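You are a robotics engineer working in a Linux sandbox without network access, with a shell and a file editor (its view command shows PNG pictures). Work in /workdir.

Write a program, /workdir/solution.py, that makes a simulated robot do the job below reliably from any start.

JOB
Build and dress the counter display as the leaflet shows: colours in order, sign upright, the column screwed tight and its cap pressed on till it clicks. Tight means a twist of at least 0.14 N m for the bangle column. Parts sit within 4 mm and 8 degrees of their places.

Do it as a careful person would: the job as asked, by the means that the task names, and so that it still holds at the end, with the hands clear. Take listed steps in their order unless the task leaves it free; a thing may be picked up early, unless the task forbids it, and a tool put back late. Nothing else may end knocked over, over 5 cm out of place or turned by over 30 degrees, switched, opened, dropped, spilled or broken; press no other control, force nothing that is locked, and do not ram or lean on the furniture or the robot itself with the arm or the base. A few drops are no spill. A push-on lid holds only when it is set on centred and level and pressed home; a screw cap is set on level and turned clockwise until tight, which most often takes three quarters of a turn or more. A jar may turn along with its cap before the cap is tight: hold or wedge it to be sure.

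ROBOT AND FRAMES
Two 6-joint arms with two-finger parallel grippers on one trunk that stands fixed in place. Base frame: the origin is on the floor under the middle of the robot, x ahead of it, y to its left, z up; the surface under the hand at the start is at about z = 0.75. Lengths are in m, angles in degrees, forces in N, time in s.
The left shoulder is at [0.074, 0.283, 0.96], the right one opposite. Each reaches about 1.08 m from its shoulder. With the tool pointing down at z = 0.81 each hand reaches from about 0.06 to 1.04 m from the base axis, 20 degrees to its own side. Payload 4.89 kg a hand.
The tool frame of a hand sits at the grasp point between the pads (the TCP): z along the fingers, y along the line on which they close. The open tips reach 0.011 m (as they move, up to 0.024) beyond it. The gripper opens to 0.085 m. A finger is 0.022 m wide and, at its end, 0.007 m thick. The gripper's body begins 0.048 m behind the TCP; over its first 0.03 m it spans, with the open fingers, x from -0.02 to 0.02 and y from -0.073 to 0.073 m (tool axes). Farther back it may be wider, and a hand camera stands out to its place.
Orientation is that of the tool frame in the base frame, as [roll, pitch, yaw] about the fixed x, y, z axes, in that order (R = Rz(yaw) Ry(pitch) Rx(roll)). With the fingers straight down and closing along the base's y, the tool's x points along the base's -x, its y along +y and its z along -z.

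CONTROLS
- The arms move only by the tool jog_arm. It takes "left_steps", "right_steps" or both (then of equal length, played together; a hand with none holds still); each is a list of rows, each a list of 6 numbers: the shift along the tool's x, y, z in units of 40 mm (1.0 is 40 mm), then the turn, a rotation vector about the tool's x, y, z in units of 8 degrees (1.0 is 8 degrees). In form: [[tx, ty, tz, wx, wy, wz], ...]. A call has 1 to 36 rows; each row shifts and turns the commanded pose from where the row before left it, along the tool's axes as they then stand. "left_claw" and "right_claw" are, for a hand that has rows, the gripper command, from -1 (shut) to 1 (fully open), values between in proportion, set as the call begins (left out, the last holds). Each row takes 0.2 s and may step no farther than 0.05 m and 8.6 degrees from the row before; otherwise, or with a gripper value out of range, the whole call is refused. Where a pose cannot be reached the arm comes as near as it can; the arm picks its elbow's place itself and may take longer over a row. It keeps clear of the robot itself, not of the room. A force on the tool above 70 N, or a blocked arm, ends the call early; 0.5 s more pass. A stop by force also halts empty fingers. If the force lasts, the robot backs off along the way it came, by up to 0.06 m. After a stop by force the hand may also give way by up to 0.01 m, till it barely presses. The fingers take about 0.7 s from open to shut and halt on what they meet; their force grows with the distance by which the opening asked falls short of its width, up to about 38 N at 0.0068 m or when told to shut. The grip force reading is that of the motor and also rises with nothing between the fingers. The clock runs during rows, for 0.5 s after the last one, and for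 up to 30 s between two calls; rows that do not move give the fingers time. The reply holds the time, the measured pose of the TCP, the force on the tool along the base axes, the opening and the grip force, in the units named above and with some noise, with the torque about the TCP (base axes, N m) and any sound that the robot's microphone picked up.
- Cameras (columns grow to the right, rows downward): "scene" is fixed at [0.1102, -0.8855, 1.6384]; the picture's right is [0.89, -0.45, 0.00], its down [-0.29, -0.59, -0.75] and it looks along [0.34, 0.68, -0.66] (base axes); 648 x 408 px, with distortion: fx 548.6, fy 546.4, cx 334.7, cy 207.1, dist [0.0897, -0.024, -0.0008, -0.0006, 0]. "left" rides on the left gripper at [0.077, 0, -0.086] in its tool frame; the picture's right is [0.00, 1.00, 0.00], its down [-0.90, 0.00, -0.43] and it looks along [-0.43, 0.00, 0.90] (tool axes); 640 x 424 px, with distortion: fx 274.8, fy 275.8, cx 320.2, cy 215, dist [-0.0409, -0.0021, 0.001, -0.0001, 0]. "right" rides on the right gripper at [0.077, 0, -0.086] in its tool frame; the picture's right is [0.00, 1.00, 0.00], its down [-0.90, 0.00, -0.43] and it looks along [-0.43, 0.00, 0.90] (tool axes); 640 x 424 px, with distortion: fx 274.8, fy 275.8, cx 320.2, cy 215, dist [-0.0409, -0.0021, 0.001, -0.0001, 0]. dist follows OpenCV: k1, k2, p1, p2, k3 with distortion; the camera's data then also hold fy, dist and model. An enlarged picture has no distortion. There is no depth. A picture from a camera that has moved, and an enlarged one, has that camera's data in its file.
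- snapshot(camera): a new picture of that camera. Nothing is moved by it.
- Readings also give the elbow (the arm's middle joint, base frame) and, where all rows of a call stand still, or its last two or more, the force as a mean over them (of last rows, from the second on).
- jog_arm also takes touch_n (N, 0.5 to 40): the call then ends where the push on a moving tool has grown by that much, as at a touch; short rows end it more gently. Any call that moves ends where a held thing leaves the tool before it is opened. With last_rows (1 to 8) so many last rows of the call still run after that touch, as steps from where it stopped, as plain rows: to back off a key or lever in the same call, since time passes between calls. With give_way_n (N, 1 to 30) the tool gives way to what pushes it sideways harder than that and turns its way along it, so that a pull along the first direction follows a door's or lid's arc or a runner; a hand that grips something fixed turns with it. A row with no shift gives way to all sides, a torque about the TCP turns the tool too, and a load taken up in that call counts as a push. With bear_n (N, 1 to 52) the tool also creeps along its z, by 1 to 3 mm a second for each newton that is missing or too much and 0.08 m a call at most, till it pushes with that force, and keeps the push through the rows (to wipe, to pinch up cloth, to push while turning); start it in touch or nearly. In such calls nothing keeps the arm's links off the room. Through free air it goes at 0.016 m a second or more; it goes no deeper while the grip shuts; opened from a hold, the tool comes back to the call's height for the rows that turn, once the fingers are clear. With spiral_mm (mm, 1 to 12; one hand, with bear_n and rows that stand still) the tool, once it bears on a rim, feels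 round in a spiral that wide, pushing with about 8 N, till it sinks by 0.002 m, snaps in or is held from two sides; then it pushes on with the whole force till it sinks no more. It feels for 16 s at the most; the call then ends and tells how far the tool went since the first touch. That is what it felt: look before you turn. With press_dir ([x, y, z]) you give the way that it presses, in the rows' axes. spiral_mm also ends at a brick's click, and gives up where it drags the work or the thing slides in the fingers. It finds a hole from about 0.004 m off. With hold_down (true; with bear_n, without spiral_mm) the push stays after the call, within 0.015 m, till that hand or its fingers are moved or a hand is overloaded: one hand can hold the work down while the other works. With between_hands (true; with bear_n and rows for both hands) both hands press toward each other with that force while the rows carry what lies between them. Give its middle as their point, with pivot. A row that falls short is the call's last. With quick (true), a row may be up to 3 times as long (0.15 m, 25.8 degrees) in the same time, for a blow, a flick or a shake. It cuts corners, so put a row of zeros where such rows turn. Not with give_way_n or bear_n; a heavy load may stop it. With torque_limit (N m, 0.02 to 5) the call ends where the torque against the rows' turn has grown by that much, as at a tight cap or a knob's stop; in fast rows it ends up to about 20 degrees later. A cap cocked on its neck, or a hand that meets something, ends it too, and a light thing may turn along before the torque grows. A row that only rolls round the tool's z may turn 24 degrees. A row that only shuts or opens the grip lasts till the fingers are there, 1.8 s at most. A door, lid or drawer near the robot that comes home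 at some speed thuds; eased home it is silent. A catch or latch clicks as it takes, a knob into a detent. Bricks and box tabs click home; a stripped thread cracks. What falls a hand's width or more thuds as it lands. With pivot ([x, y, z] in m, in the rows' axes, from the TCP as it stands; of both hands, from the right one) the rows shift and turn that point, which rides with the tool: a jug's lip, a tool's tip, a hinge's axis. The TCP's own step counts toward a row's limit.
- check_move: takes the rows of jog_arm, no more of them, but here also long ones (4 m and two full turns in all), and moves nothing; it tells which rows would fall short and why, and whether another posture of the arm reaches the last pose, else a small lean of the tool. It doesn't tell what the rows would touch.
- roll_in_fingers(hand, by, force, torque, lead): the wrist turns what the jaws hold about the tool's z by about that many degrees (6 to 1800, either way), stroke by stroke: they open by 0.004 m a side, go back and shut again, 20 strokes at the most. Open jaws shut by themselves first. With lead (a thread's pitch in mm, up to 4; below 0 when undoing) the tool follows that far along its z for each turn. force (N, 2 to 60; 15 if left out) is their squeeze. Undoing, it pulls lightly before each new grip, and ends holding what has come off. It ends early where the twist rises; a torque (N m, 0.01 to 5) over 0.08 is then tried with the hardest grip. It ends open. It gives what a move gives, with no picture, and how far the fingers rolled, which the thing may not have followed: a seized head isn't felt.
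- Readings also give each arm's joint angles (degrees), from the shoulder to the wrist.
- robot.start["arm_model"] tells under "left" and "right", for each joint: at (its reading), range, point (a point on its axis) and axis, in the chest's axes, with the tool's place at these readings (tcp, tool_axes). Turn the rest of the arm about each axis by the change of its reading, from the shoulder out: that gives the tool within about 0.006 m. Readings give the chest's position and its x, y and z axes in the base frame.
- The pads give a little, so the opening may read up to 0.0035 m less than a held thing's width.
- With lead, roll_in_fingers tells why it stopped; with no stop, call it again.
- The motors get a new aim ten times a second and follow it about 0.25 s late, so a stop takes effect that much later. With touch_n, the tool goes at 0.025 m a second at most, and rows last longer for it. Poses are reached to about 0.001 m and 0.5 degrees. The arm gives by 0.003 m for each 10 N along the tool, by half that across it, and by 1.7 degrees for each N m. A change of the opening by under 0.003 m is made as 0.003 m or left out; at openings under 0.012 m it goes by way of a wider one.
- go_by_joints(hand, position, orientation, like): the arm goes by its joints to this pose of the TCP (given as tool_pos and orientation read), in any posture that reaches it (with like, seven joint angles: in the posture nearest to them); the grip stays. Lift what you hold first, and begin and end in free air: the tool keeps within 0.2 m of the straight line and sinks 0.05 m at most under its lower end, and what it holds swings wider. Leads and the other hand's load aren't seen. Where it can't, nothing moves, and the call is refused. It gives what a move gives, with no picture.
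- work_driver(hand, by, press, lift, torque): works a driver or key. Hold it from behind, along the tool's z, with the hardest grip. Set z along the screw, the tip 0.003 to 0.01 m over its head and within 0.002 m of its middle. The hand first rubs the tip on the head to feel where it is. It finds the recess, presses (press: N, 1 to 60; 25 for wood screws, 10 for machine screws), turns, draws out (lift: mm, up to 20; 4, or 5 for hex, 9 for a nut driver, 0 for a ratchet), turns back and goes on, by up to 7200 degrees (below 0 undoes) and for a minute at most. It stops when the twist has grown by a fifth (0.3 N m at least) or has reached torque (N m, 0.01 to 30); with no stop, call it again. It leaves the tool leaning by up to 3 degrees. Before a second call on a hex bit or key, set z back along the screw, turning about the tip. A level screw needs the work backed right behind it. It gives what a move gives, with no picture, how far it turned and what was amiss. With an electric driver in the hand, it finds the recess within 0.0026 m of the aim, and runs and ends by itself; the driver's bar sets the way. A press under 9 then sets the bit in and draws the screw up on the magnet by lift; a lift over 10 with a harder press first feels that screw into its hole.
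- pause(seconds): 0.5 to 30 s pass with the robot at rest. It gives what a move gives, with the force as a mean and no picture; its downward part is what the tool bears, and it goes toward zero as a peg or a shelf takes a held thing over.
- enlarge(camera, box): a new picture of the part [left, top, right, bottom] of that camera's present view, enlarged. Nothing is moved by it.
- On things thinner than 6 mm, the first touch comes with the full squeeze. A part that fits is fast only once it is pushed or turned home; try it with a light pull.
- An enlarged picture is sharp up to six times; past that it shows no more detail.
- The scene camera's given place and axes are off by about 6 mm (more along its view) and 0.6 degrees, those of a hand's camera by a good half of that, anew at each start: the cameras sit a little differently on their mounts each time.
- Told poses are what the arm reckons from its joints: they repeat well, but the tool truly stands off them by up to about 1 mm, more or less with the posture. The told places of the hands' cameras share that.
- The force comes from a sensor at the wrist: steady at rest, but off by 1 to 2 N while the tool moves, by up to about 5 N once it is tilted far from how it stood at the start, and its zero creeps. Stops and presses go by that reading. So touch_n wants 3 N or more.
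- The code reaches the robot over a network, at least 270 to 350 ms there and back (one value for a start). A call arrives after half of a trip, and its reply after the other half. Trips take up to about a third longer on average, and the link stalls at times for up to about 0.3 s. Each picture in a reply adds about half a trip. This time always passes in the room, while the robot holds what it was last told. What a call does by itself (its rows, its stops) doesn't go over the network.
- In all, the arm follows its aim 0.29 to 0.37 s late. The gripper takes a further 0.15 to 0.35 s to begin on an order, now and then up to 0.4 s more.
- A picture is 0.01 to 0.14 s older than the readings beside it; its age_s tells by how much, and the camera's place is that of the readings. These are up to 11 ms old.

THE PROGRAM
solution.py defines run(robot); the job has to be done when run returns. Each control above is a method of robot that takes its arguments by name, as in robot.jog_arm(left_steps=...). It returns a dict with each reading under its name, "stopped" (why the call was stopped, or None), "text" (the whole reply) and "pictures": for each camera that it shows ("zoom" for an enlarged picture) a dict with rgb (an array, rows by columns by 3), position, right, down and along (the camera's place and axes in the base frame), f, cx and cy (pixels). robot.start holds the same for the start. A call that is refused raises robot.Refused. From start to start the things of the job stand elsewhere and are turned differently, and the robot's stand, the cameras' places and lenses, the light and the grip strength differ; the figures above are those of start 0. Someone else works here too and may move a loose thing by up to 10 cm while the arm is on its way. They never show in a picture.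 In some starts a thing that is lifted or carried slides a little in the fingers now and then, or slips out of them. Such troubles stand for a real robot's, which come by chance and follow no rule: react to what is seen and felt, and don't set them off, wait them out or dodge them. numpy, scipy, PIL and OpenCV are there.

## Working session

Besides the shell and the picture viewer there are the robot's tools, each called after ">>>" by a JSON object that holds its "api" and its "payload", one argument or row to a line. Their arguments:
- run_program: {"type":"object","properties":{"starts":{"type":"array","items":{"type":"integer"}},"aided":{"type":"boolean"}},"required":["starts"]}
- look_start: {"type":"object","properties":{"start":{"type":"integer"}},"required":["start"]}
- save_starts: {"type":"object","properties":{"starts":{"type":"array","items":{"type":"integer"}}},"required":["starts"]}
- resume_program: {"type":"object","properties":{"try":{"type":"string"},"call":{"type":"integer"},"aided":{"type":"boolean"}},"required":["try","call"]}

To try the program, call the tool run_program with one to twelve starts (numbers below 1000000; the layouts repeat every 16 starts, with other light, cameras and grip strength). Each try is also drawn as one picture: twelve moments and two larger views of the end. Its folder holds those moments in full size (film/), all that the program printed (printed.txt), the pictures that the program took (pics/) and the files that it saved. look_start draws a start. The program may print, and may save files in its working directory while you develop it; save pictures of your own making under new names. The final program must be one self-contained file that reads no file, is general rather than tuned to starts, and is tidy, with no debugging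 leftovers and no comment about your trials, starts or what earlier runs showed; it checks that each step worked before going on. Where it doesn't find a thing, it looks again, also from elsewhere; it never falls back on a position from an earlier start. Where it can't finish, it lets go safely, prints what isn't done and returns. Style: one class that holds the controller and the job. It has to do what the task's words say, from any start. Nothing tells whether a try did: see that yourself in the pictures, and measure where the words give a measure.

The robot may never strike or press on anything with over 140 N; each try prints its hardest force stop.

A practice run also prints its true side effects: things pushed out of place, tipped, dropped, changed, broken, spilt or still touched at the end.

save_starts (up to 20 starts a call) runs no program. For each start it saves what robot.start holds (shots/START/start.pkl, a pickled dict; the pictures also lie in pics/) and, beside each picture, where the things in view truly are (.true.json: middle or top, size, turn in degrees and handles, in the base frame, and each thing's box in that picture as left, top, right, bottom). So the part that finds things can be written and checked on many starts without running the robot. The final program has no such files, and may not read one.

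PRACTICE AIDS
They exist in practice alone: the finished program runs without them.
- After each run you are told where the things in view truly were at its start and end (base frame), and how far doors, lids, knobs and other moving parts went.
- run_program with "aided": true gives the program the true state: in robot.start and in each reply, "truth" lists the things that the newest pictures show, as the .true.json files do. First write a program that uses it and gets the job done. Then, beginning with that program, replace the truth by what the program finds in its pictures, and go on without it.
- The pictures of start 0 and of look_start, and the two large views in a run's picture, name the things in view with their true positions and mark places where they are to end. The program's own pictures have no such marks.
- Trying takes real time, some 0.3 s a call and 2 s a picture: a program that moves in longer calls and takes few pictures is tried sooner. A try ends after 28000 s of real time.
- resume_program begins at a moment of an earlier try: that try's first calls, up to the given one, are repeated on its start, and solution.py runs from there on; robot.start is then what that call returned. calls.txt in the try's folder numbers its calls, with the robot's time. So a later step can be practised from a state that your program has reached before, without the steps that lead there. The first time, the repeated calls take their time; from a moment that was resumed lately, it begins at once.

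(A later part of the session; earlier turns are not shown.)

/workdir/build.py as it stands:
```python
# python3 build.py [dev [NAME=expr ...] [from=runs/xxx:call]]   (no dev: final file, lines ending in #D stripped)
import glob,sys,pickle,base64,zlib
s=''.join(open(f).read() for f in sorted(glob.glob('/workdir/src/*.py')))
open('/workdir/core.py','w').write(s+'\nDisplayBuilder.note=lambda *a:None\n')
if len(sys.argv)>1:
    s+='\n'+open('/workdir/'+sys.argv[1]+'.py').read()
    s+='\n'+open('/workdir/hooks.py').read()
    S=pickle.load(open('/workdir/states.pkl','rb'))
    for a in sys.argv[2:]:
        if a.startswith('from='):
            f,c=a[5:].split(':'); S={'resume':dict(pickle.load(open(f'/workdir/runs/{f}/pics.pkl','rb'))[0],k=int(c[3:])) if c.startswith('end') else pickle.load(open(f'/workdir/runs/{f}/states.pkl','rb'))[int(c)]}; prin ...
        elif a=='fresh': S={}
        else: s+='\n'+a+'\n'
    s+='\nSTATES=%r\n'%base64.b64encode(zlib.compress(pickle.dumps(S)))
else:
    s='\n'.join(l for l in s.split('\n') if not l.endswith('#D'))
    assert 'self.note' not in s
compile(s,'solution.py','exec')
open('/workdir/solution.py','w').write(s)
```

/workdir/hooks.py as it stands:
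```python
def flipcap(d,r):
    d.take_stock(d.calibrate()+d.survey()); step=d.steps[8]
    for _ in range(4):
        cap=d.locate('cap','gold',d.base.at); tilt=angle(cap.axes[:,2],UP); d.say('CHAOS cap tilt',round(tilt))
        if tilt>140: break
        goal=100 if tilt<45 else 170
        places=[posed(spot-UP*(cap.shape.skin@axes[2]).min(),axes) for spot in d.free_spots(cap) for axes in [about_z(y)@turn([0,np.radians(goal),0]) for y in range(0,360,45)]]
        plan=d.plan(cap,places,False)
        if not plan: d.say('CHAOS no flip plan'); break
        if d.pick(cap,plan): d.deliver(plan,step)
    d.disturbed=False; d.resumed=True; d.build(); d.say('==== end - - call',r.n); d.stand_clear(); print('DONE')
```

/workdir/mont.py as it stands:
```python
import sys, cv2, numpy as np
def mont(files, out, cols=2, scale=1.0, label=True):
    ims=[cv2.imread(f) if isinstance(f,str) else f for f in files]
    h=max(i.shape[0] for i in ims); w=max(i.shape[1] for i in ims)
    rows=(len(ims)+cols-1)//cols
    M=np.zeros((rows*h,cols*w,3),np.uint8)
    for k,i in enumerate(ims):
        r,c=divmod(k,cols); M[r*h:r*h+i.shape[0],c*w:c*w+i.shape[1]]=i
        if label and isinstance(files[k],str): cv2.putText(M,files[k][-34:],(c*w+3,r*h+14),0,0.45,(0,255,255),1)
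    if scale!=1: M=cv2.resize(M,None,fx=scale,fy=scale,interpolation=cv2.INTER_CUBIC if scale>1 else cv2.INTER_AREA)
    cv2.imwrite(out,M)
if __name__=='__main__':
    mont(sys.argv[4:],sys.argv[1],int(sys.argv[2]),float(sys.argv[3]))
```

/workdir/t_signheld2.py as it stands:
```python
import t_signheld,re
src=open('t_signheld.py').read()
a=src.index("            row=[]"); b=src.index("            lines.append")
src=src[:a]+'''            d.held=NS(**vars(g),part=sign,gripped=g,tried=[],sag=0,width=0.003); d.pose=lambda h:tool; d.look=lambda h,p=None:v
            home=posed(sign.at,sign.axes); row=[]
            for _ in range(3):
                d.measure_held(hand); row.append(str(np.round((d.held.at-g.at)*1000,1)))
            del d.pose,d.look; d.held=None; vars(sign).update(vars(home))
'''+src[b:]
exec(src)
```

```bash
cd /workdir; python3 t_signheld2.py 039; sed -n 1225,1345p solution.py
```

```text
start106  435 [ 0. -0. -0.] [ 0. -0. -0.] [ 0. -0. -0.]
start106 1020 [ 0. -0. -0.] [ 0. -0. -0.] [ 0. -0. -0.]
start107  167 [ 0.  0. -0.] [ 0.  0. -0.] [ 0.  0. -0.]
start108  169 [ 0. -0. -0.] [ 0. -0. -0.] [ 0. -0. -0.]
start109  169 [ 0. -0. -0.] [ 0. -0. -0.] [ 0. -0. -0.]
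start110  171 [-0. -0. -0.] [-0. -0. -0.] [-0. -0. -0.]
start111  172 [-0.  0. -0.] [-0.  0. -0.] [-0.  0. -0.]
        return [view for view in views if view]

    # ------------------------------------------------------------------ choosing a grip

    def clearance(self, part, poses, opening):
        """The room that the hand has in these poses; over the ground, which is well known, it needs less."""
        floor, room = self.room(self.hand_points(poses, opening), part, reach=0.012)
        return min(4 * (floor - 0.0005), room)

    def stances(self, part, grip, places, lift, budgets):
        """For each hand the best tool pose, within its budget, that holds a part by a grip in one of these places."""
        width, tools, best, budgets = grip.width, [], {}, dict(budgets)
        for place, likeness in itertools.product(places, likenesses(part.kind)):
            tool = compose(posed(place.at, place.axes @ likeness), inverse(grip))
            tilt, drop = angle(tool.axes[:, 2], -UP), getattr(place, "drop", 0)
            if tilt < 56 and (abs(tool.axes[2, 1]) < 0.3 or part.kind == "sign"):
                ease = tilt / 60 + abs(tool.axes[2, 1]) + 0.2 * (1 + tool.axes[0, 0]) + drop / 0.015
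                tools.append((ease + sum(close(tool, bad, 0.02, 25) for bad in self.shunned), tool, drop))
        for ease, tool, drop in sorted(tools, key=lambda item: item[0]):
            for spare in (0.018, 0.009):
                ways = [([tool], width + spare), ([tool], width),
                        ([backed(tool, k * STAND_OFF) for k in (0.3, 0.65, 1)], width + spare),
                        ([shifted(tool, UP * lift * k) for k in (0.3, 0.65, 1)], width)]
                room, cost = 1.0, ease + 0.3 * (spare < 0.01)
                for poses, opening in ways:
                    if room >= 0.003 and cost + crowding(room) < max(budgets.values()) - 0.1:
                        room = min(room, self.clearance(part, poses, opening))
                    else:
                        room = 0
                cost += crowding(room)
                for hand in budgets:
                    if room >= 0.003 and cost < budgets[hand] and self.reaches(
                            hand, [tool, backed(tool, STAND_OFF), shifted(tool, UP * (lift + 0.04))]):
                        best[hand] = Record(tool=tool, opening=width + spare, drop=drop, sink=0, cost=cost)
                        budgets[hand] = cost
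        return best

    def plan(self, part, places, final, hands=SIDE):
        """The best hand and grip to take a part to one of some places, on the display or aside, or None."""
        best, least, how = None, 9.0, HANDLING[part.kind]
        across = {hand: max(0, -side * part.at[1], min(-side * place.at[1] for place in places))
                  for hand, side in SIDE.items() if hand in hands}
        stretch = {hand: 4 * far + 0.05 * (hand != self.active) for hand, far in across.items() if far < 0.25}
        for grip in (grip for grip in grips(part.kind) if grip.lean <= how.lean or not final):
            budgets = {hand: least - grip.cost - cost for hand, cost in stretch.items()
                       if grip.cost + cost < least - 0.15}
            picks = budgets and self.stances(part, grip, [part], 0.03, budgets)
            puts = picks and self.stances(part, grip, places, final * how.entry + 0.012,
                                          {hand: budgets[hand] - picks[hand].cost for hand in picks})
            for hand, put in puts.items():
                cost = grip.cost + stretch[hand] + picks[hand].cost + put.cost
                if cost < least:
                    best, least = Record(hand=hand, grip=grip, pick=picks[hand], put=put, final=final, cost=cost), cost
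        return best

    def plan_home(self, part, step, hands=SIDE):
        """A plan that takes a part straight to its place, or None."""
        goal = compose(self.base, step.place)
        places = [Record(**vars(shifted(goal, UP * drop)), drop=drop) for drop in HANDLING[part.kind].drops]
        return self.plan(part, places, True, hands)

    def free_spots(self, part):
        """Points on the mat where a part can be set down, far from everything else."""
        grid = lattice(np.arange(-0.16, 0.09, 0.02), np.arange(-0.32, 0.33, 0.02), [-0.02])
        spots, radius = [], max(part.shape.size) / 2
        for ground in outward(self.board, grid):
            _, room = self.room(ground[None] + 0.03 * UP, part, reach=0.09)
            rim = ground + np.array([about_z(yaw)[0] for yaw in range(0, 360, 20)]) * (radius + 0.012)
            if np.ptp(self.ground(np.vstack([rim, (rim + ground) / 2]))) < 0.001 and room > radius + 0.015:
                spots.append((0.05 * np.linalg.norm(ground - part.at) - room, ground))
        chosen = []
        for _, ground in sorted(spots, key=lambda spot: spot[0]):
            if all(np.linalg.norm(ground - other) > 0.07 for other in chosen):
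                chosen.append(ground)
        return chosen[:4]

    def places_aside(self, part, step):
        """Choices of poses on the mat for a part: first those from which it can be taken straight to its place."""
        if part.kind == "sign":
            yield [compose(self.board, posed(SIGN_STAND + UP * part.shape.size[2] / 2, np.eye(3)))]
            return
        tilts = {"column": (0, 90), "bangle": (0, 40), "cap": (0, 40, 90), "ring": (0, 40)}.get(part.kind, (90,))
        spots, rest = self.free_spots(part), []
        for tilt, yaw in ((tilt, yaw) for tilt in tilts for yaw in ((180, 135, 225, 90, 270) if tilt else (0,))):
            axes = about_z(yaw) @ turn([0.0, np.radians(tilt), 0.0])
            places = [posed(spot - UP * (part.shape.skin @ axes[2]).min(), axes @ about_z(spin))
                      for spot in spots for spin in ((0, 90) if part.kind == "holder" else (0,))]
            if tilt == 90:
                rest += places
                places = [place for place in places if self.leads_home(part, place, step)]
            yield from [places] * bool(places)
        yield from [rest] * bool(rest)

    def leads_home(self, part, place, step):
        """Whether a part that lay in some other place could be taken from there to its own."""
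        now = posed(part.at, part.axes)
        vars(part).update(vars(place))
        plan = self.plan_home(part, step)
        vars(part).update(vars(now))
        return plan is not None

    def plan_aside(self, part, step):
        """A plan that sets a part down on the mat, where it can be gripped better, or None."""
        return next(filter(None, (self.plan(part, places, False) for places in self.places_aside(part, step))), None)

    def plan_relief(self, hand, step):
        """A plan that sets what a hand holds down on the mat, or None."""
        held = self.held
        for places in self.places_aside(held.part, step):
            for put in self.stances(held.part, held, places, 0.012, {hand: 9.0}).values():
                return Record(hand=hand, grip=posed(held.at, held.axes), put=put, final=False)
        return None

    def plan_edges(self, sign):
        """A plan that takes a flat sign by its long edges, finger tips on the ground, and offers it, or None."""
        plans = []
        for grip in edge_grips():
            for hand, pick in self.stances(sign, grip, [sign], 0.03, dict.fromkeys(SIDE, 9.0)).items():
                aloft = posed([-0.11, 0, 0.13], about_z(-90 * SIDE[hand]) @ turn([0, np.pi / 4, 0]))
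                offer = compose(compose(self.board, aloft), inverse(grip))
                if self.reaches(hand, [offer, backed(offer, STAND_OFF)]):
```

```bash
cd /workdir; python3 build.py; cp solution.py final_v4.py.txt; python3 -c "import solution"
```

```text
(no output)
```

>>> {"api": "run_program", "payload": {
  "starts": [112,113,114,115,116,117]
}}

```text
start 112: the program ran to its end; ended at 1912 s after 741 calls; force stops 0; side effects: none; picture: runs/040_start112/film.png
truly, at the start (base frame, m): short ring post middle [0.754, 0.304, 0.788], turned 121.0 degrees; resin ring middle [0.695, 0.439, 0.755], turned 180.0 degrees; medium ring post middle [0.784, 0.223, 0.766], turned 24.0 degrees; resin ring middle [0.517, 0.189, 0.767], turned -147.0 degrees; tall ring post middle [0.527, 0.34, 0.802], turned -154.0 degrees; resin ring middle [0.634, 0.43, 0.761], turned 22.0 degrees; medium ring post middle [0.758, 0.106, 0.795], turned -136.0 degrees; resin ring middle [0.414, 0.202, 0.755], turned -85.0 degrees; short ring post middle [0.66, 0.251, 0.79], turned -90.0 degrees; resin ring middle [0.778, 0.412, 0.755], turned -86.0 degrees; sign holder middle [0.66, 0.37, 0.812], turned -90.0 degrees; sign holder middle [0.66, 0.31, 0.812], turned -90.0 degrees; display sign middle [0.495, 0.05, 0.794], turned -90.0 degrees; small resin bangle middle [0.62, -0.26, 0.769], turned -90.0 degrees; small resin bangle middle [0.461, -0.165, 0.769], turned -129.0 degrees; small resin bangle middle [0.54, -0.302, 0.769], turned 76.0 degrees
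truly, at the end (base frame, m): short ring post middle [0.606, -0.001, 0.796], turned 110.0 degrees; resin ring middle [0.604, 0.175, 0.801], turned 54.0 degrees; medium ring post middle [0.606, 0.043, 0.803], turned 79.0 degrees; resin ring middle [0.605, 0.131, 0.815], turned 171.0 degrees; tall ring post middle [0.605, 0.088, 0.81], turned 162.0 degrees; resin ring middle [0.605, 0.087, 0.829], turned -90.0 degrees; medium ring post middle [0.605, 0.131, 0.803], turned 51.0 degrees; resin ring middle [0.605, 0.043, 0.815], turned -119.0 degrees; short ring post middle [0.605, 0.175, 0.796], turned -83.0 degrees; resin ring middle [0.606, -0.002, 0.801], turned -142.0 degrees; sign holder middle [0.691, 0.01, 0.818], turned -90.0 degrees; sign holder middle [0.691, 0.166, 0.818], turned -90.0 degrees; display sign middle [0.691, 0.087, 0.876], turned -90.0 degrees; small resin bangle middle [0.651, -0.057, 0.789], turned -83.0 degrees; small resin bangle middle [0.651, -0.056, 0.803], turned -135.0 degrees; small resin bangle middle [0.651, -0.057, 0.817], turned 70.0 degrees
The display is built and dressed.

start 113: the program ran to its end; ended at 2033 s after 807 calls; force stops 0; side effects: none; picture: runs/040_start113/film.png
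truly, at the start (base frame, m): short ring post middle [0.565, 0.237, 0.79], turned -90.0 degrees; resin ring middle [0.461, 0.249, 0.767], turned 97.0 degrees; medium ring post middle [0.662, 0.243, 0.783], turned -33.0 degrees; resin ring middle [0.31, 0.294, 0.767], turned -97.0 degrees; tall ring post middle [0.401, 0.299, 0.802], turned 77.0 degrees; resin ring middle [0.281, 0.205, 0.755], turned 6.0 degrees; medium ring post middle [0.614, 0.139, 0.795], turned 172.0 degrees; resin ring middle [0.342, 0.129, 0.767], turned -161.0 degrees; short ring post middle [0.609, 0.084, 0.788], turned -131.0 degrees; resin ring middle [0.435, 0.171, 0.767], turned -141.0 degrees; sign holder middle [0.51, 0.27, 0.812], turned -90.0 degrees; sign holder middle [0.51, 0.21, 0.812], turned -90.0 degrees; display sign middle [0.345, -0.05, 0.794], turned -90.0 degrees; small resin bangle middle [0.47, -0.36, 0.769], turned -90.0 degrees; small resin bangle middle [0.287, -0.209, 0.766], turned -84.0 degrees; small resin bangle middle [0.322, -0.328, 0.769], turned 116.0 degrees
truly, at the end (base frame, m): short ring post middle [0.455, -0.101, 0.796], turned -109.0 degrees; resin ring middle [0.455, 0.074, 0.801], turned 148.0 degrees; medium ring post middle [0.455, -0.057, 0.803], turned 11.0 degrees; resin ring middle [0.456, 0.03, 0.815], turned -53.0 degrees; tall ring post middle [0.455, -0.013, 0.81], turned 121.0 degrees; resin ring middle [0.456, -0.013, 0.829], turned 7.0 degrees; medium ring post middle [0.455, 0.031, 0.803], turned -149.0 degrees; resin ring middle [0.456, -0.058, 0.815], turned -110.0 degrees; short ring post middle [0.455, 0.075, 0.796], turned -80.0 degrees; resin ring middle [0.455, -0.101, 0.801], turned 176.0 degrees; sign holder middle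 [0.541, -0.091, 0.818], turned -90.0 degrees; sign holder middle [0.54, 0.065, 0.818], turned 90.0 degrees; display sign middle [0.541, -0.013, 0.876], turned 90.0 degrees; small resin bangle middle [0.501, -0.158, 0.789], turned -89.0 degrees; small resin bangle middle [0.501, -0.157, 0.803], turned -82.0 degrees; small resin bangle middle [0.5, -0.157, 0.817], turned 123.0 degrees
The display is built and dressed.

start 114: the program ran to its end; ended at 2088 s after 802 calls; force stops 0; side effects: none; picture: runs/040_start114/film.png
truly, at the start (base frame, m): short ring post middle [0.515, 0.294, 0.79], turned -75.0 degrees; resin ring middle [0.527, 0.413, 0.767], turned -71.0 degrees; medium ring post middle [0.556, 0.277, 0.795], turned -70.0 degrees; resin ring middle [0.32, 0.251, 0.767], turned 142.0 degrees; tall ring post middle [0.378, 0.242, 0.802], turned -167.0 degrees; medium ring post middle [0.6, 0.302, 0.783], turned 150.0 degrees; resin ring middle [0.251, 0.127, 0.767], turned 131.0 degrees; short ring post middle [0.55, 0.163, 0.788], turned -84.0 degrees; resin ring middle [0.267, 0.196, 0.767], turned 141.0 degrees; sign holder middle [0.46, 0.37, 0.812], turned -90.0 degrees; sign holder middle [0.46, 0.31, 0.812], turned -90.0 degrees; display sign middle [0.295, 0.05, 0.794], turned -90.0 degrees; small resin bangle middle [0.314, -0.186, 0.769], turned -89.0 degrees; small resin bangle middle [0.238, -0.159, 0.767], turned -93.0 degrees; small resin bangle middle [0.263, -0.27, 0.769], turned -11.0 degrees; small resin bangle middle [0.512, -0.271, 0.769], turned 162.0 degrees
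truly, at the end (base frame, m): short ring post middle [0.404, -0.001, 0.796], turned -93.0 degrees; resin ring middle [0.406, 0.174, 0.801], turned 157.0 degrees; medium ring post middle [0.405, 0.131, 0.803], turned -118.0 degrees; resin ring middle [0.405, 0.131, 0.815], turned 99.0 degrees; tall ring post middle [0.405, 0.088, 0.81], turned 145.0 degrees; resin ring middle [0.405, 0.087, 0.829], turned 35.0 degrees; medium ring post middle [0.405, 0.044, 0.803], turned 104.0 degrees; resin ring middle [0.405, 0.043, 0.815], turned 92.0 degrees; short ring post middle [0.405, 0.175, 0.796], turned 39.0 degrees; resin ring middle [0.405, -0.001, 0.801], turned 101.0 degrees; sign holder middle [0.49, 0.009, 0.818], turned -90.0 degrees; sign holder middle [0.49, 0.165, 0.818], turned 90.0 degrees; display sign middle [0.49, 0.087, 0.876], turned -90.0 degrees; small resin bangle middle [0.449, -0.058, 0.789], turned -91.0 degrees; small resin bangle middle [0.45, -0.057, 0.803], turned -92.0 degrees; small resin bangle middle [0.449, -0.056, 0.817], turned -7.0 degrees
The display is built and dressed.

start 115: the program ran to its end; ended at 1974 s after 788 calls; force stops 0; side effects: none; picture: runs/040_start115/film.png
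truly, at the start (base frame, m): short ring post middle [0.661, 0.045, 0.788], turned 10.0 degrees; resin ring middle [0.339, -0.008, 0.763], turned 27.0 degrees; medium ring post middle [0.678, 0.285, 0.783], turned 169.0 degrees; resin ring middle [0.333, 0.271, 0.763], turned -94.0 degrees; tall ring post middle [0.635, 0.399, 0.763], turned 0.0 degrees; resin ring middle [0.337, 0.21, 0.762], turned 121.0 degrees; medium ring post middle [0.648, 0.234, 0.795], turned -13.0 degrees; resin ring middle [0.506, 0.389, 0.755], turned 5.0 degrees; short ring post middle [0.645, 0.152, 0.788], turned -3.0 degrees; resin ring middle [0.402, 0.359, 0.767], turned 69.0 degrees; sign holder middle [0.56, 0.32, 0.812], turned -90.0 degrees; sign holder middle [0.56, 0.26, 0.812], turned -90.0 degrees; display sign middle [0.395, 0.0, 0.794], turned -90.0 degrees; small resin bangle middle [0.34, -0.166, 0.767], turned 115.0 degrees; small resin bangle middle [0.369, -0.336, 0.769], turned 136.0 degrees; small resin bangle middle [0.486, -0.34, 0.769], turned -135.0 degrees
truly, at the end (base frame, m): short ring post middle [0.505, -0.049, 0.796], turned -137.0 degrees; resin ring middle [0.504, 0.125, 0.801], turned 93.0 degrees; medium ring post middle [0.505, -0.005, 0.803], turned 129.0 degrees; resin ring middle [0.505, 0.082, 0.815], turned 153.0 degrees; tall ring post middle [0.505, 0.038, 0.81], turned 170.0 degrees; resin ring middle [0.504, 0.039, 0.829], turned 54.0 degrees; medium ring post middle [0.505, 0.083, 0.803], turned -61.0 degrees; resin ring middle [0.504, -0.004, 0.815], turned -120.0 degrees; short ring post middle [0.505, 0.126, 0.796], turned 88.0 degrees; resin ring middle [0.504, -0.049, 0.801], turned 24.0 degrees; sign holder middle [0.59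, -0.04, 0.818], turned -89.0 degrees; sign holder middle [0.59, 0.116, 0.818], turned -90.0 degrees; display sign middle [0.59, 0.039, 0.876], turned -90.0 degrees; small resin bangle middle [0.551, -0.105, 0.789], turned 119.0 degrees; small resin bangle middle [0.551, -0.105, 0.803], turned 141.0 degrees; small resin bangle middle [0.551, -0.105, 0.817], turned -133.0 degrees
The display is built and dressed.

start 116: the program ran to its end; ended at 2024 s after 800 calls; force stops 0; side effects: none; picture: runs/040_start116/film.png
truly, at the start (base frame, m): short ring post middle [0.615, 0.287, 0.79], turned -90.0 degrees; resin ring middle [0.33, 0.091, 0.755], turned 109.0 degrees; medium ring post middle [0.699, -0.136, 0.771], turned 93.0 degrees; resin ring middle [0.449, 0.341, 0.767], turned 178.0 degrees; tall ring post middle [0.508, 0.424, 0.762], turned -98.0 degrees; resin ring middle [0.351, 0.307, 0.767], turned 121.0 degrees; medium ring post middle [0.707, 0.265, 0.783], turned -94.0 degrees; resin ring middle [0.381, 0.186, 0.767], turned -135.0 degrees; short ring post middle [0.656, 0.283, 0.788], turned 34.0 degrees; resin ring middle [0.374, 0.357, 0.767], turned 52.0 degrees; sign holder middle [0.56, 0.32, 0.812], turned -90.0 degrees; sign holder middle [0.56, 0.26, 0.812], turned -90.0 degrees; display sign middle [0.395, 0.0, 0.794], turned -90.0 degrees; small resin bangle middle [0.332, -0.18, 0.765], turned -91.0 degrees; small resin bangle middle [0.439, -0.285, 0.769], turned 39.0 degrees; small resin bangle middle [0.546, -0.214, 0.769], turned 103.0 degrees
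truly, at the end (base frame, m): short ring post middle [0.505, 0.125, 0.796], turned -91.0 degrees; resin ring middle [0.504, 0.125, 0.801], turned 67.0 degrees; medium ring post middle [0.506, -0.007, 0.803], turned 72.0 degrees; resin ring middle [0.505, 0.081, 0.815], turned 133.0 degrees; tall ring post middle [0.505, 0.037, 0.81], turned -146.0 degrees; resin ring middle [0.505, 0.036, 0.829], turned 117.0 degrees; medium ring post middle [0.505, 0.081, 0.803], turned -145.0 degrees; resin ring middle [0.505, -0.007, 0.815], turned 178.0 degrees; short ring post middle [0.506, -0.051, 0.796], turned 24.0 degrees; resin ring middle [0.506, -0.051, 0.801], turned 0.0 degrees; sign holder middle [0.59, -0.041, 0.818], turned -90.0 degrees; sign holder middle [0.591, 0.115, 0.818], turned -90.0 degrees; display sign middle [0.59, 0.037, 0.876], turned -90.0 degrees; small resin bangle middle [0.551, -0.108, 0.789], turned -88.0 degrees; small resin bangle middle [0.552, -0.107, 0.803], turned 35.0 degrees; small resin bangle middle [0.55, -0.106, 0.817], turned 102.0 degrees
The display is built and dressed.

start 117: the program ran to its end; ended at 1824 s after 740 calls; force stops 0; side effects: none; picture: runs/040_start117/film.png
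truly, at the start (base frame, m): short ring post middle [0.626, 0.277, 0.776], turned 129.0 degrees; resin ring middle [0.308, 0.085, 0.767], turned -36.0 degrees; medium ring post middle [0.603, 0.036, 0.795], turned -119.0 degrees; resin ring middle [0.309, 0.143, 0.767], turned 146.0 degrees; tall ring post middle [0.371, 0.262, 0.802], turned 36.0 degrees; resin ring middle [0.506, 0.383, 0.763], turned -172.0 degrees; medium ring post middle [0.613, 0.22, 0.795], turned 177.0 degrees; resin ring middle [0.395, 0.385, 0.755], turned 16.0 degrees; short ring post middle [0.51, 0.201, 0.79], turned -90.0 degrees; resin ring middle [0.408, 0.199, 0.767], turned -112.0 degrees; sign holder middle [0.51, 0.32, 0.812], turned -90.0 degrees; sign holder middle [0.51, 0.26, 0.812], turned -90.0 degrees; display sign middle [0.345, 0.0, 0.794], turned -90.0 degrees; small resin bangle middle [0.42, -0.368, 0.769], turned -18.0 degrees; small resin bangle middle [0.375, -0.215, 0.769], turned -90.0 degrees; small resin bangle middle [0.32, -0.32, 0.769], turned -76.0 degrees
truly, at the end (base frame, m): short ring post middle [0.455, -0.05, 0.796], turned 92.0 degrees; resin ring middle [0.455, 0.126, 0.801], turned 11.0 degrees; medium ring post middle [0.455, 0.083, 0.803], turned 148.0 degrees; resin ring middle [0.455, 0.083, 0.815], turned -164.0 degrees; tall ring post middle [0.455, 0.038, 0.81], turned 77.0 degrees; resin ring middle [0.456, 0.038, 0.829], turned -163.0 degrees; medium ring post middle [0.455, -0.005, 0.803], turned -134.0 degrees; resin ring middle [0.456, -0.005, 0.815], turned -26.0 degrees; short ring post middle [0.456, 0.126, 0.796], turned -83.0 degrees; resin ring middle [0.455, -0.049, 0.801], turned -154.0 degrees; sign holder middle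 [0.54, -0.04, 0.818], turned -90.0 degrees; sign holder middle [0.54, 0.116, 0.818], turned -90.0 degrees; display sign middle [0.54, 0.038, 0.876], turned 90.0 degrees; small resin bangle middle [0.499, -0.105, 0.789], turned -15.0 degrees; small resin bangle middle [0.501, -0.106, 0.803], turned -96.0 degrees; small resin bangle middle [0.499, -0.105, 0.817], turned -73.0 degrees
The display is built and dressed.
```

```bash
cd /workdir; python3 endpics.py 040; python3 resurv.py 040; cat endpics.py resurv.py
```

```text
040_start112 232 232 []
040_start113 259 259 [(547, '1406.1', 24)]
040_start114 246 246 []
040_start115 254 254 []
040_start116 248 248 [(111, '277.8', 24)]
040_start117 227 227 []
# endpics.py NNN : for each start, the last hand pictures that show the column and the sign from the side, and the last film frame
import sys,glob,json,cv2,numpy as np
from mont import mont
BX={}
I=[]
for r in sorted(glob.glob(f'/workdir/runs/{sys.argv[1]}_start*')):
    s=int(r.split('start')[1]); T=json.load(open(glob.glob(f'/workdir/shots/{s%16}/pics/*scene*.true.json')[0]))
    T=T if isinstance(T,list) else T.get('things',T)
    F=sorted(glob.glob(r+'/pics/*.json'),key=lambda f:int(f.split('/')[-1].split('_')[0]))
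    sg=[t for f in glob.glob(f'/workdir/shots/{s%16}/pics/*.true.json') for t in (lambda x:x if isinstance(x,list) else x['things'])(json.load(open(f))) if t['name']=='display sign'][0]
    B=np.array(sg['centre'])*[1,1,0]+[0.15,0,0.782]
    for off,size in (((5,-107,45),0.14),((-10,37,55),0.27)):
        P=B+np.array(off)*1e-3; best=None
        for f in F[-75:]:
            J=json.load(open(f)); q=np.array([J['right'],J['down'],J['along']])@(P-J['position']); u=q[:2]/q[2]*J['f']+[J['cx'],J['cy']]
            half=size/2/q[2]*J['f']; img=None
            m=min(u[0],640-u[0],u[1],424-u[1])/half
            d=(P-J['position'])/np.linalg.norm(P-J['position'])
            sc=min(m,0.7)*3+np.hypot(*d[:2])*1.5+(d[0] if size>0.2 else 0)+F.index(f)/len(F)*3
            if q[2]>0 and (best is None or sc>best[0]): best=(sc,f,u,half)
        _,f,u,half=best; z=160/half
        i=cv2.warpAffine(cv2.imread(f[:-5]+'.png'),np.array([[z,0,160-z*u[0]],[0,z,160-z*u[1]]]),(320,320),flags=cv2.INTER_CUBIC)[::-1,::-1].copy()
        cv2.putText(i,f"{s} {f.split('/')[-1][:-5]}",(3,14),0,.5,(0,255,255),1); I.append(i)
mont(I,'/workdir/v/a.png',4,1)
# resurv.py NNN.. : stretches of plain snapshots (surveys) after the first one; montage of the pictures just before -> v/b.png
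import sys,glob,cv2
from mont import mont
I=[]
for r in sorted(x for n in sys.argv[1:] for x in glob.glob(f'/workdir/runs/{n}_start*')):
    C=[l.split() for l in open(r+'/calls.txt') if l[0].isdigit()]; pics=[(int(c[0]),c[3],c[1]) for c in C if c[3] in('snapshot','enlarge')]
    F=sorted(glob.glob(r+'/pics/*.png'),key=lambda f:int(f.split('/')[-1].split('_')[0])); F=[f for f in F if not f.split('/')[-1].startswith('000_')]
    runs=[];k=0
    while k<len(pics):
        j=k
        while j<len(pics) and pics[j][1]=='snapshot': j+=1
        if j-k>=4 and k>0: runs.append((k,j-k))
        k=j+1
    print(r.split('/')[-1],len(pics),len(F),[(pics[k][0],pics[k][2],n) for k,n in runs])
    for k,n in runs:
        if n>=15:
            for f in F[k-2:k+1]:
                i=cv2.resize(cv2.imread(f),(320,212))[::-1,::-1].copy(); cv2.putText(i,r[-3:]+' '+f.split('/')[-1][:-4],(3,14),0,.5,(0,255,255),1); I.append(i)
if I: mont(I,'/workdir/v/b.png',6,0.8)
```

View /workdir/v/a.png

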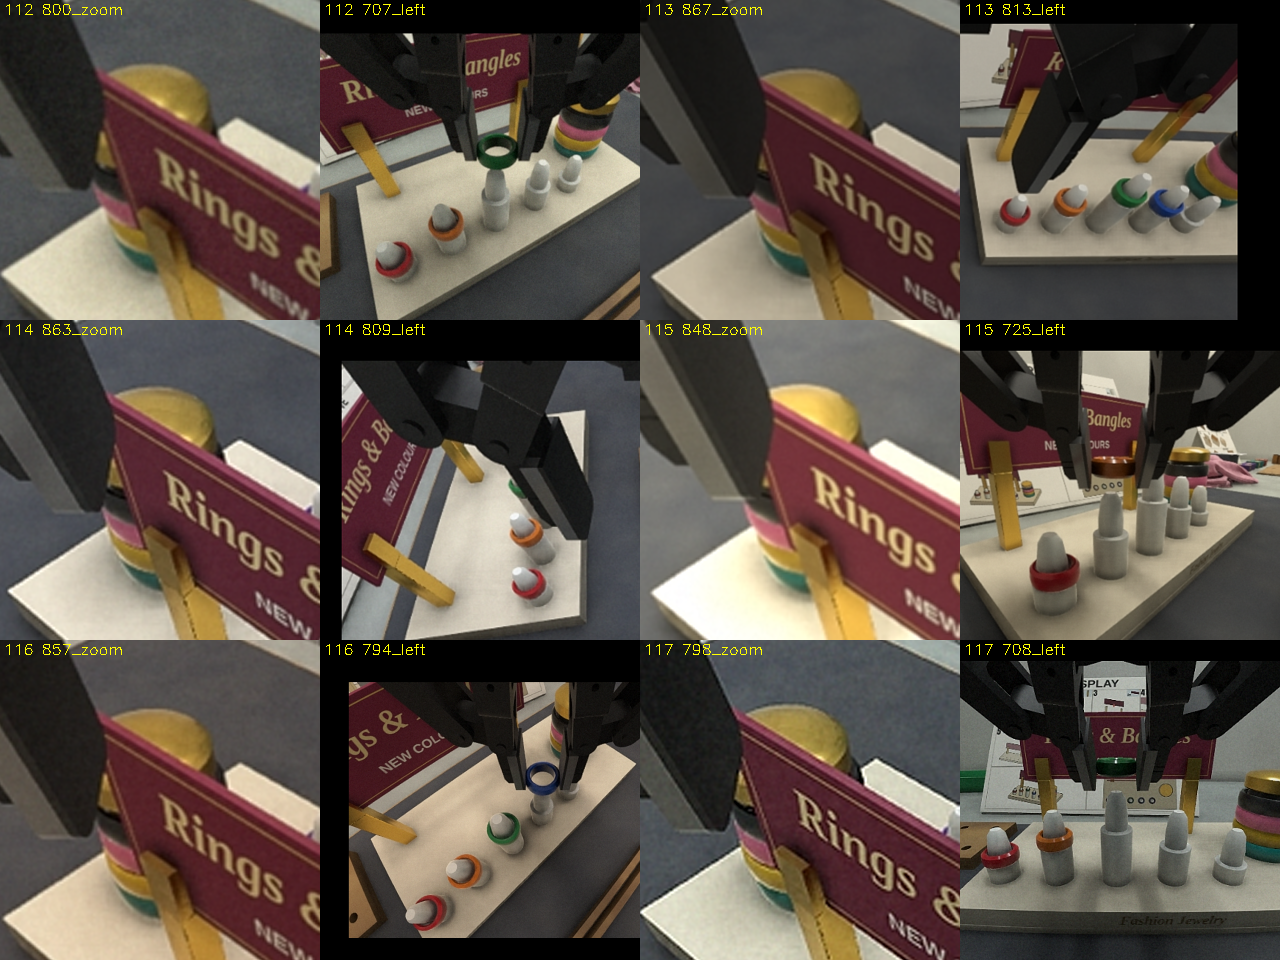

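```bash
cd /workdir; ls runs/040_start113/pics/*.png | xargs -n1 basename | sort -n | awk -F_ '$1>=560 && $1<=615' | tr '\n' ' '; echo; sed -n 520,550p runs/040_start113/calls.txt | tr '\n' ';'; echo; ls runs/040_start116/pics/*.png | xargs -n1 basename | sort -n | awk -F_ '$1>=85 && $1<=135' | tr '\n' ' '; echo; sed -n 84,114p runs/040_start116/calls.txt | tr '\n' ';'
```

```text
560_zoom.png 562_zoom.png 565_zoom.png 572_left.png 573_zoom.png 581_left.png 583_zoom.png 585_zoom.png 587_zoom.png 589_zoom.png 592_zoom.png 602_left.png 605_left.png 607_left.png 609_left.png 611_left.png 613_left.png 615_left.png 
520 1344.7 s jog_arm;521 1346.5 s jog_arm;522 1348.5 s jog_arm;523 1351.1 s jog_arm;524 1352.6 s jog_arm;525 1356.6 s jog_arm;526 1356.9 s snapshot;527 1360.2 s jog_arm;528 1360.5 s enlarge;529 1364.3 s jog_arm;530 1364.7 s enlarge;531 1368.6 s jog_arm;532 1369.0 s enlarge;533 1372.8 s jog_arm;534 1373.1 s enlarge;535 1375.0 s jog_arm;536 1379.6 s jog_arm;537 1379.9 s enlarge;538 1382.6 s jog_arm;539 1385.4 s jog_arm;540 1387.6 s jog_arm;541 1392.2 s jog_arm;542 1394.5 s jog_arm;543 1396.7 s jog_arm;544 1399.3 s jog_arm;545 1400.8 s jog_arm;546 1405.8 s jog_arm;547 1406.1 s snapshot;548 1410.6 s jog_arm;549 1411.0 s snapshot;550 1415.2 s jog_arm;
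086_zoom.png 088_zoom.png 092_zoom.png 099_left.png 100_zoom.png 112_left.png 114_zoom.png 116_zoom.png 119_zoom.png 121_zoom.png 124_zoom.png 
84 213.9 s jog_arm;85 215.7 s jog_arm;86 217.7 s jog_arm;87 220.3 s jog_arm;88 221.6 s jog_arm;89 227.0 s jog_arm;90 227.3 s snapshot;91 230.5 s jog_arm;92 230.9 s enlarge;93 234.7 s jog_arm;94 235.1 s enlarge;95 239.3 s jog_arm;96 239.6 s enlarge;97 243.4 s jog_arm;98 243.7 s enlarge;99 245.7 s jog_arm;100 250.5 s jog_arm;101 250.9 s enlarge;102 253.5 s jog_arm;103 256.3 s jog_arm;104 258.5 s jog_arm;105 263.0 s jog_arm;106 266.4 s jog_arm;107 268.6 s jog_arm;108 271.2 s jog_arm;109 272.8 s jog_arm;110 277.4 s jog_arm;111 277.8 s snapshot;112 282.1 s jog_arm;113 282.5 s snapshot;114 286.6 s jog_arm;
```

View /workdir/v/b.png

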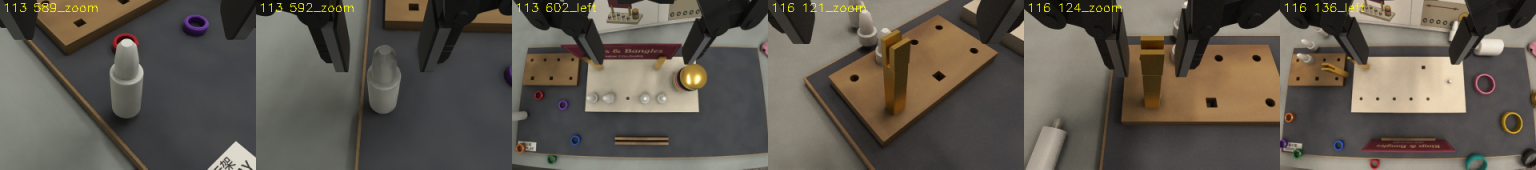

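```bash
cd /workdir; python3 - <<'E'
import cv2,glob
from mont import mont
I=[]
for r,ns in (('113',(602,605,607)),('116',(136,138,141))):
    F=sorted(glob.glob(f'runs/040_start{r}/pics/*.png'),key=lambda f:int(f.split('/')[-1].split('_')[0]))
    k=[int(f.split('/')[-1].split('_')[0]) for f in F].index(ns[0])
    for f in F[k:k+3]:
        i=cv2.imread(f)[::-1,::-1].copy(); cv2.putText(i,r+' '+f.split('/')[-1][:-4],(3,14),0,.5,(0,255,255),1); I.append(i)
mont(I,'v/a.png',3,0.8)
E
```

```text
(no output)
```

View /workdir/v/a.png

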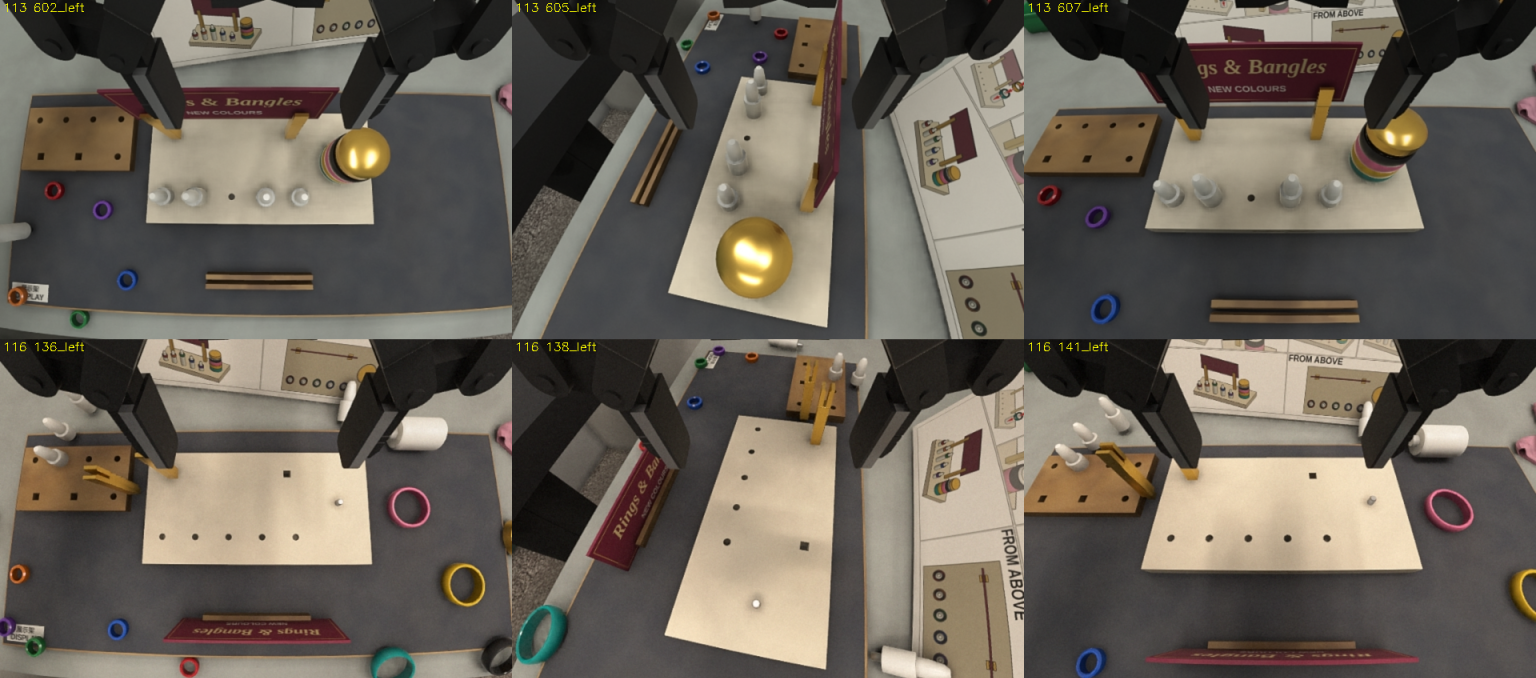

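```bash
cd /workdir; cmp solution.py final_v4.py.txt
```

```text
(no output)
```

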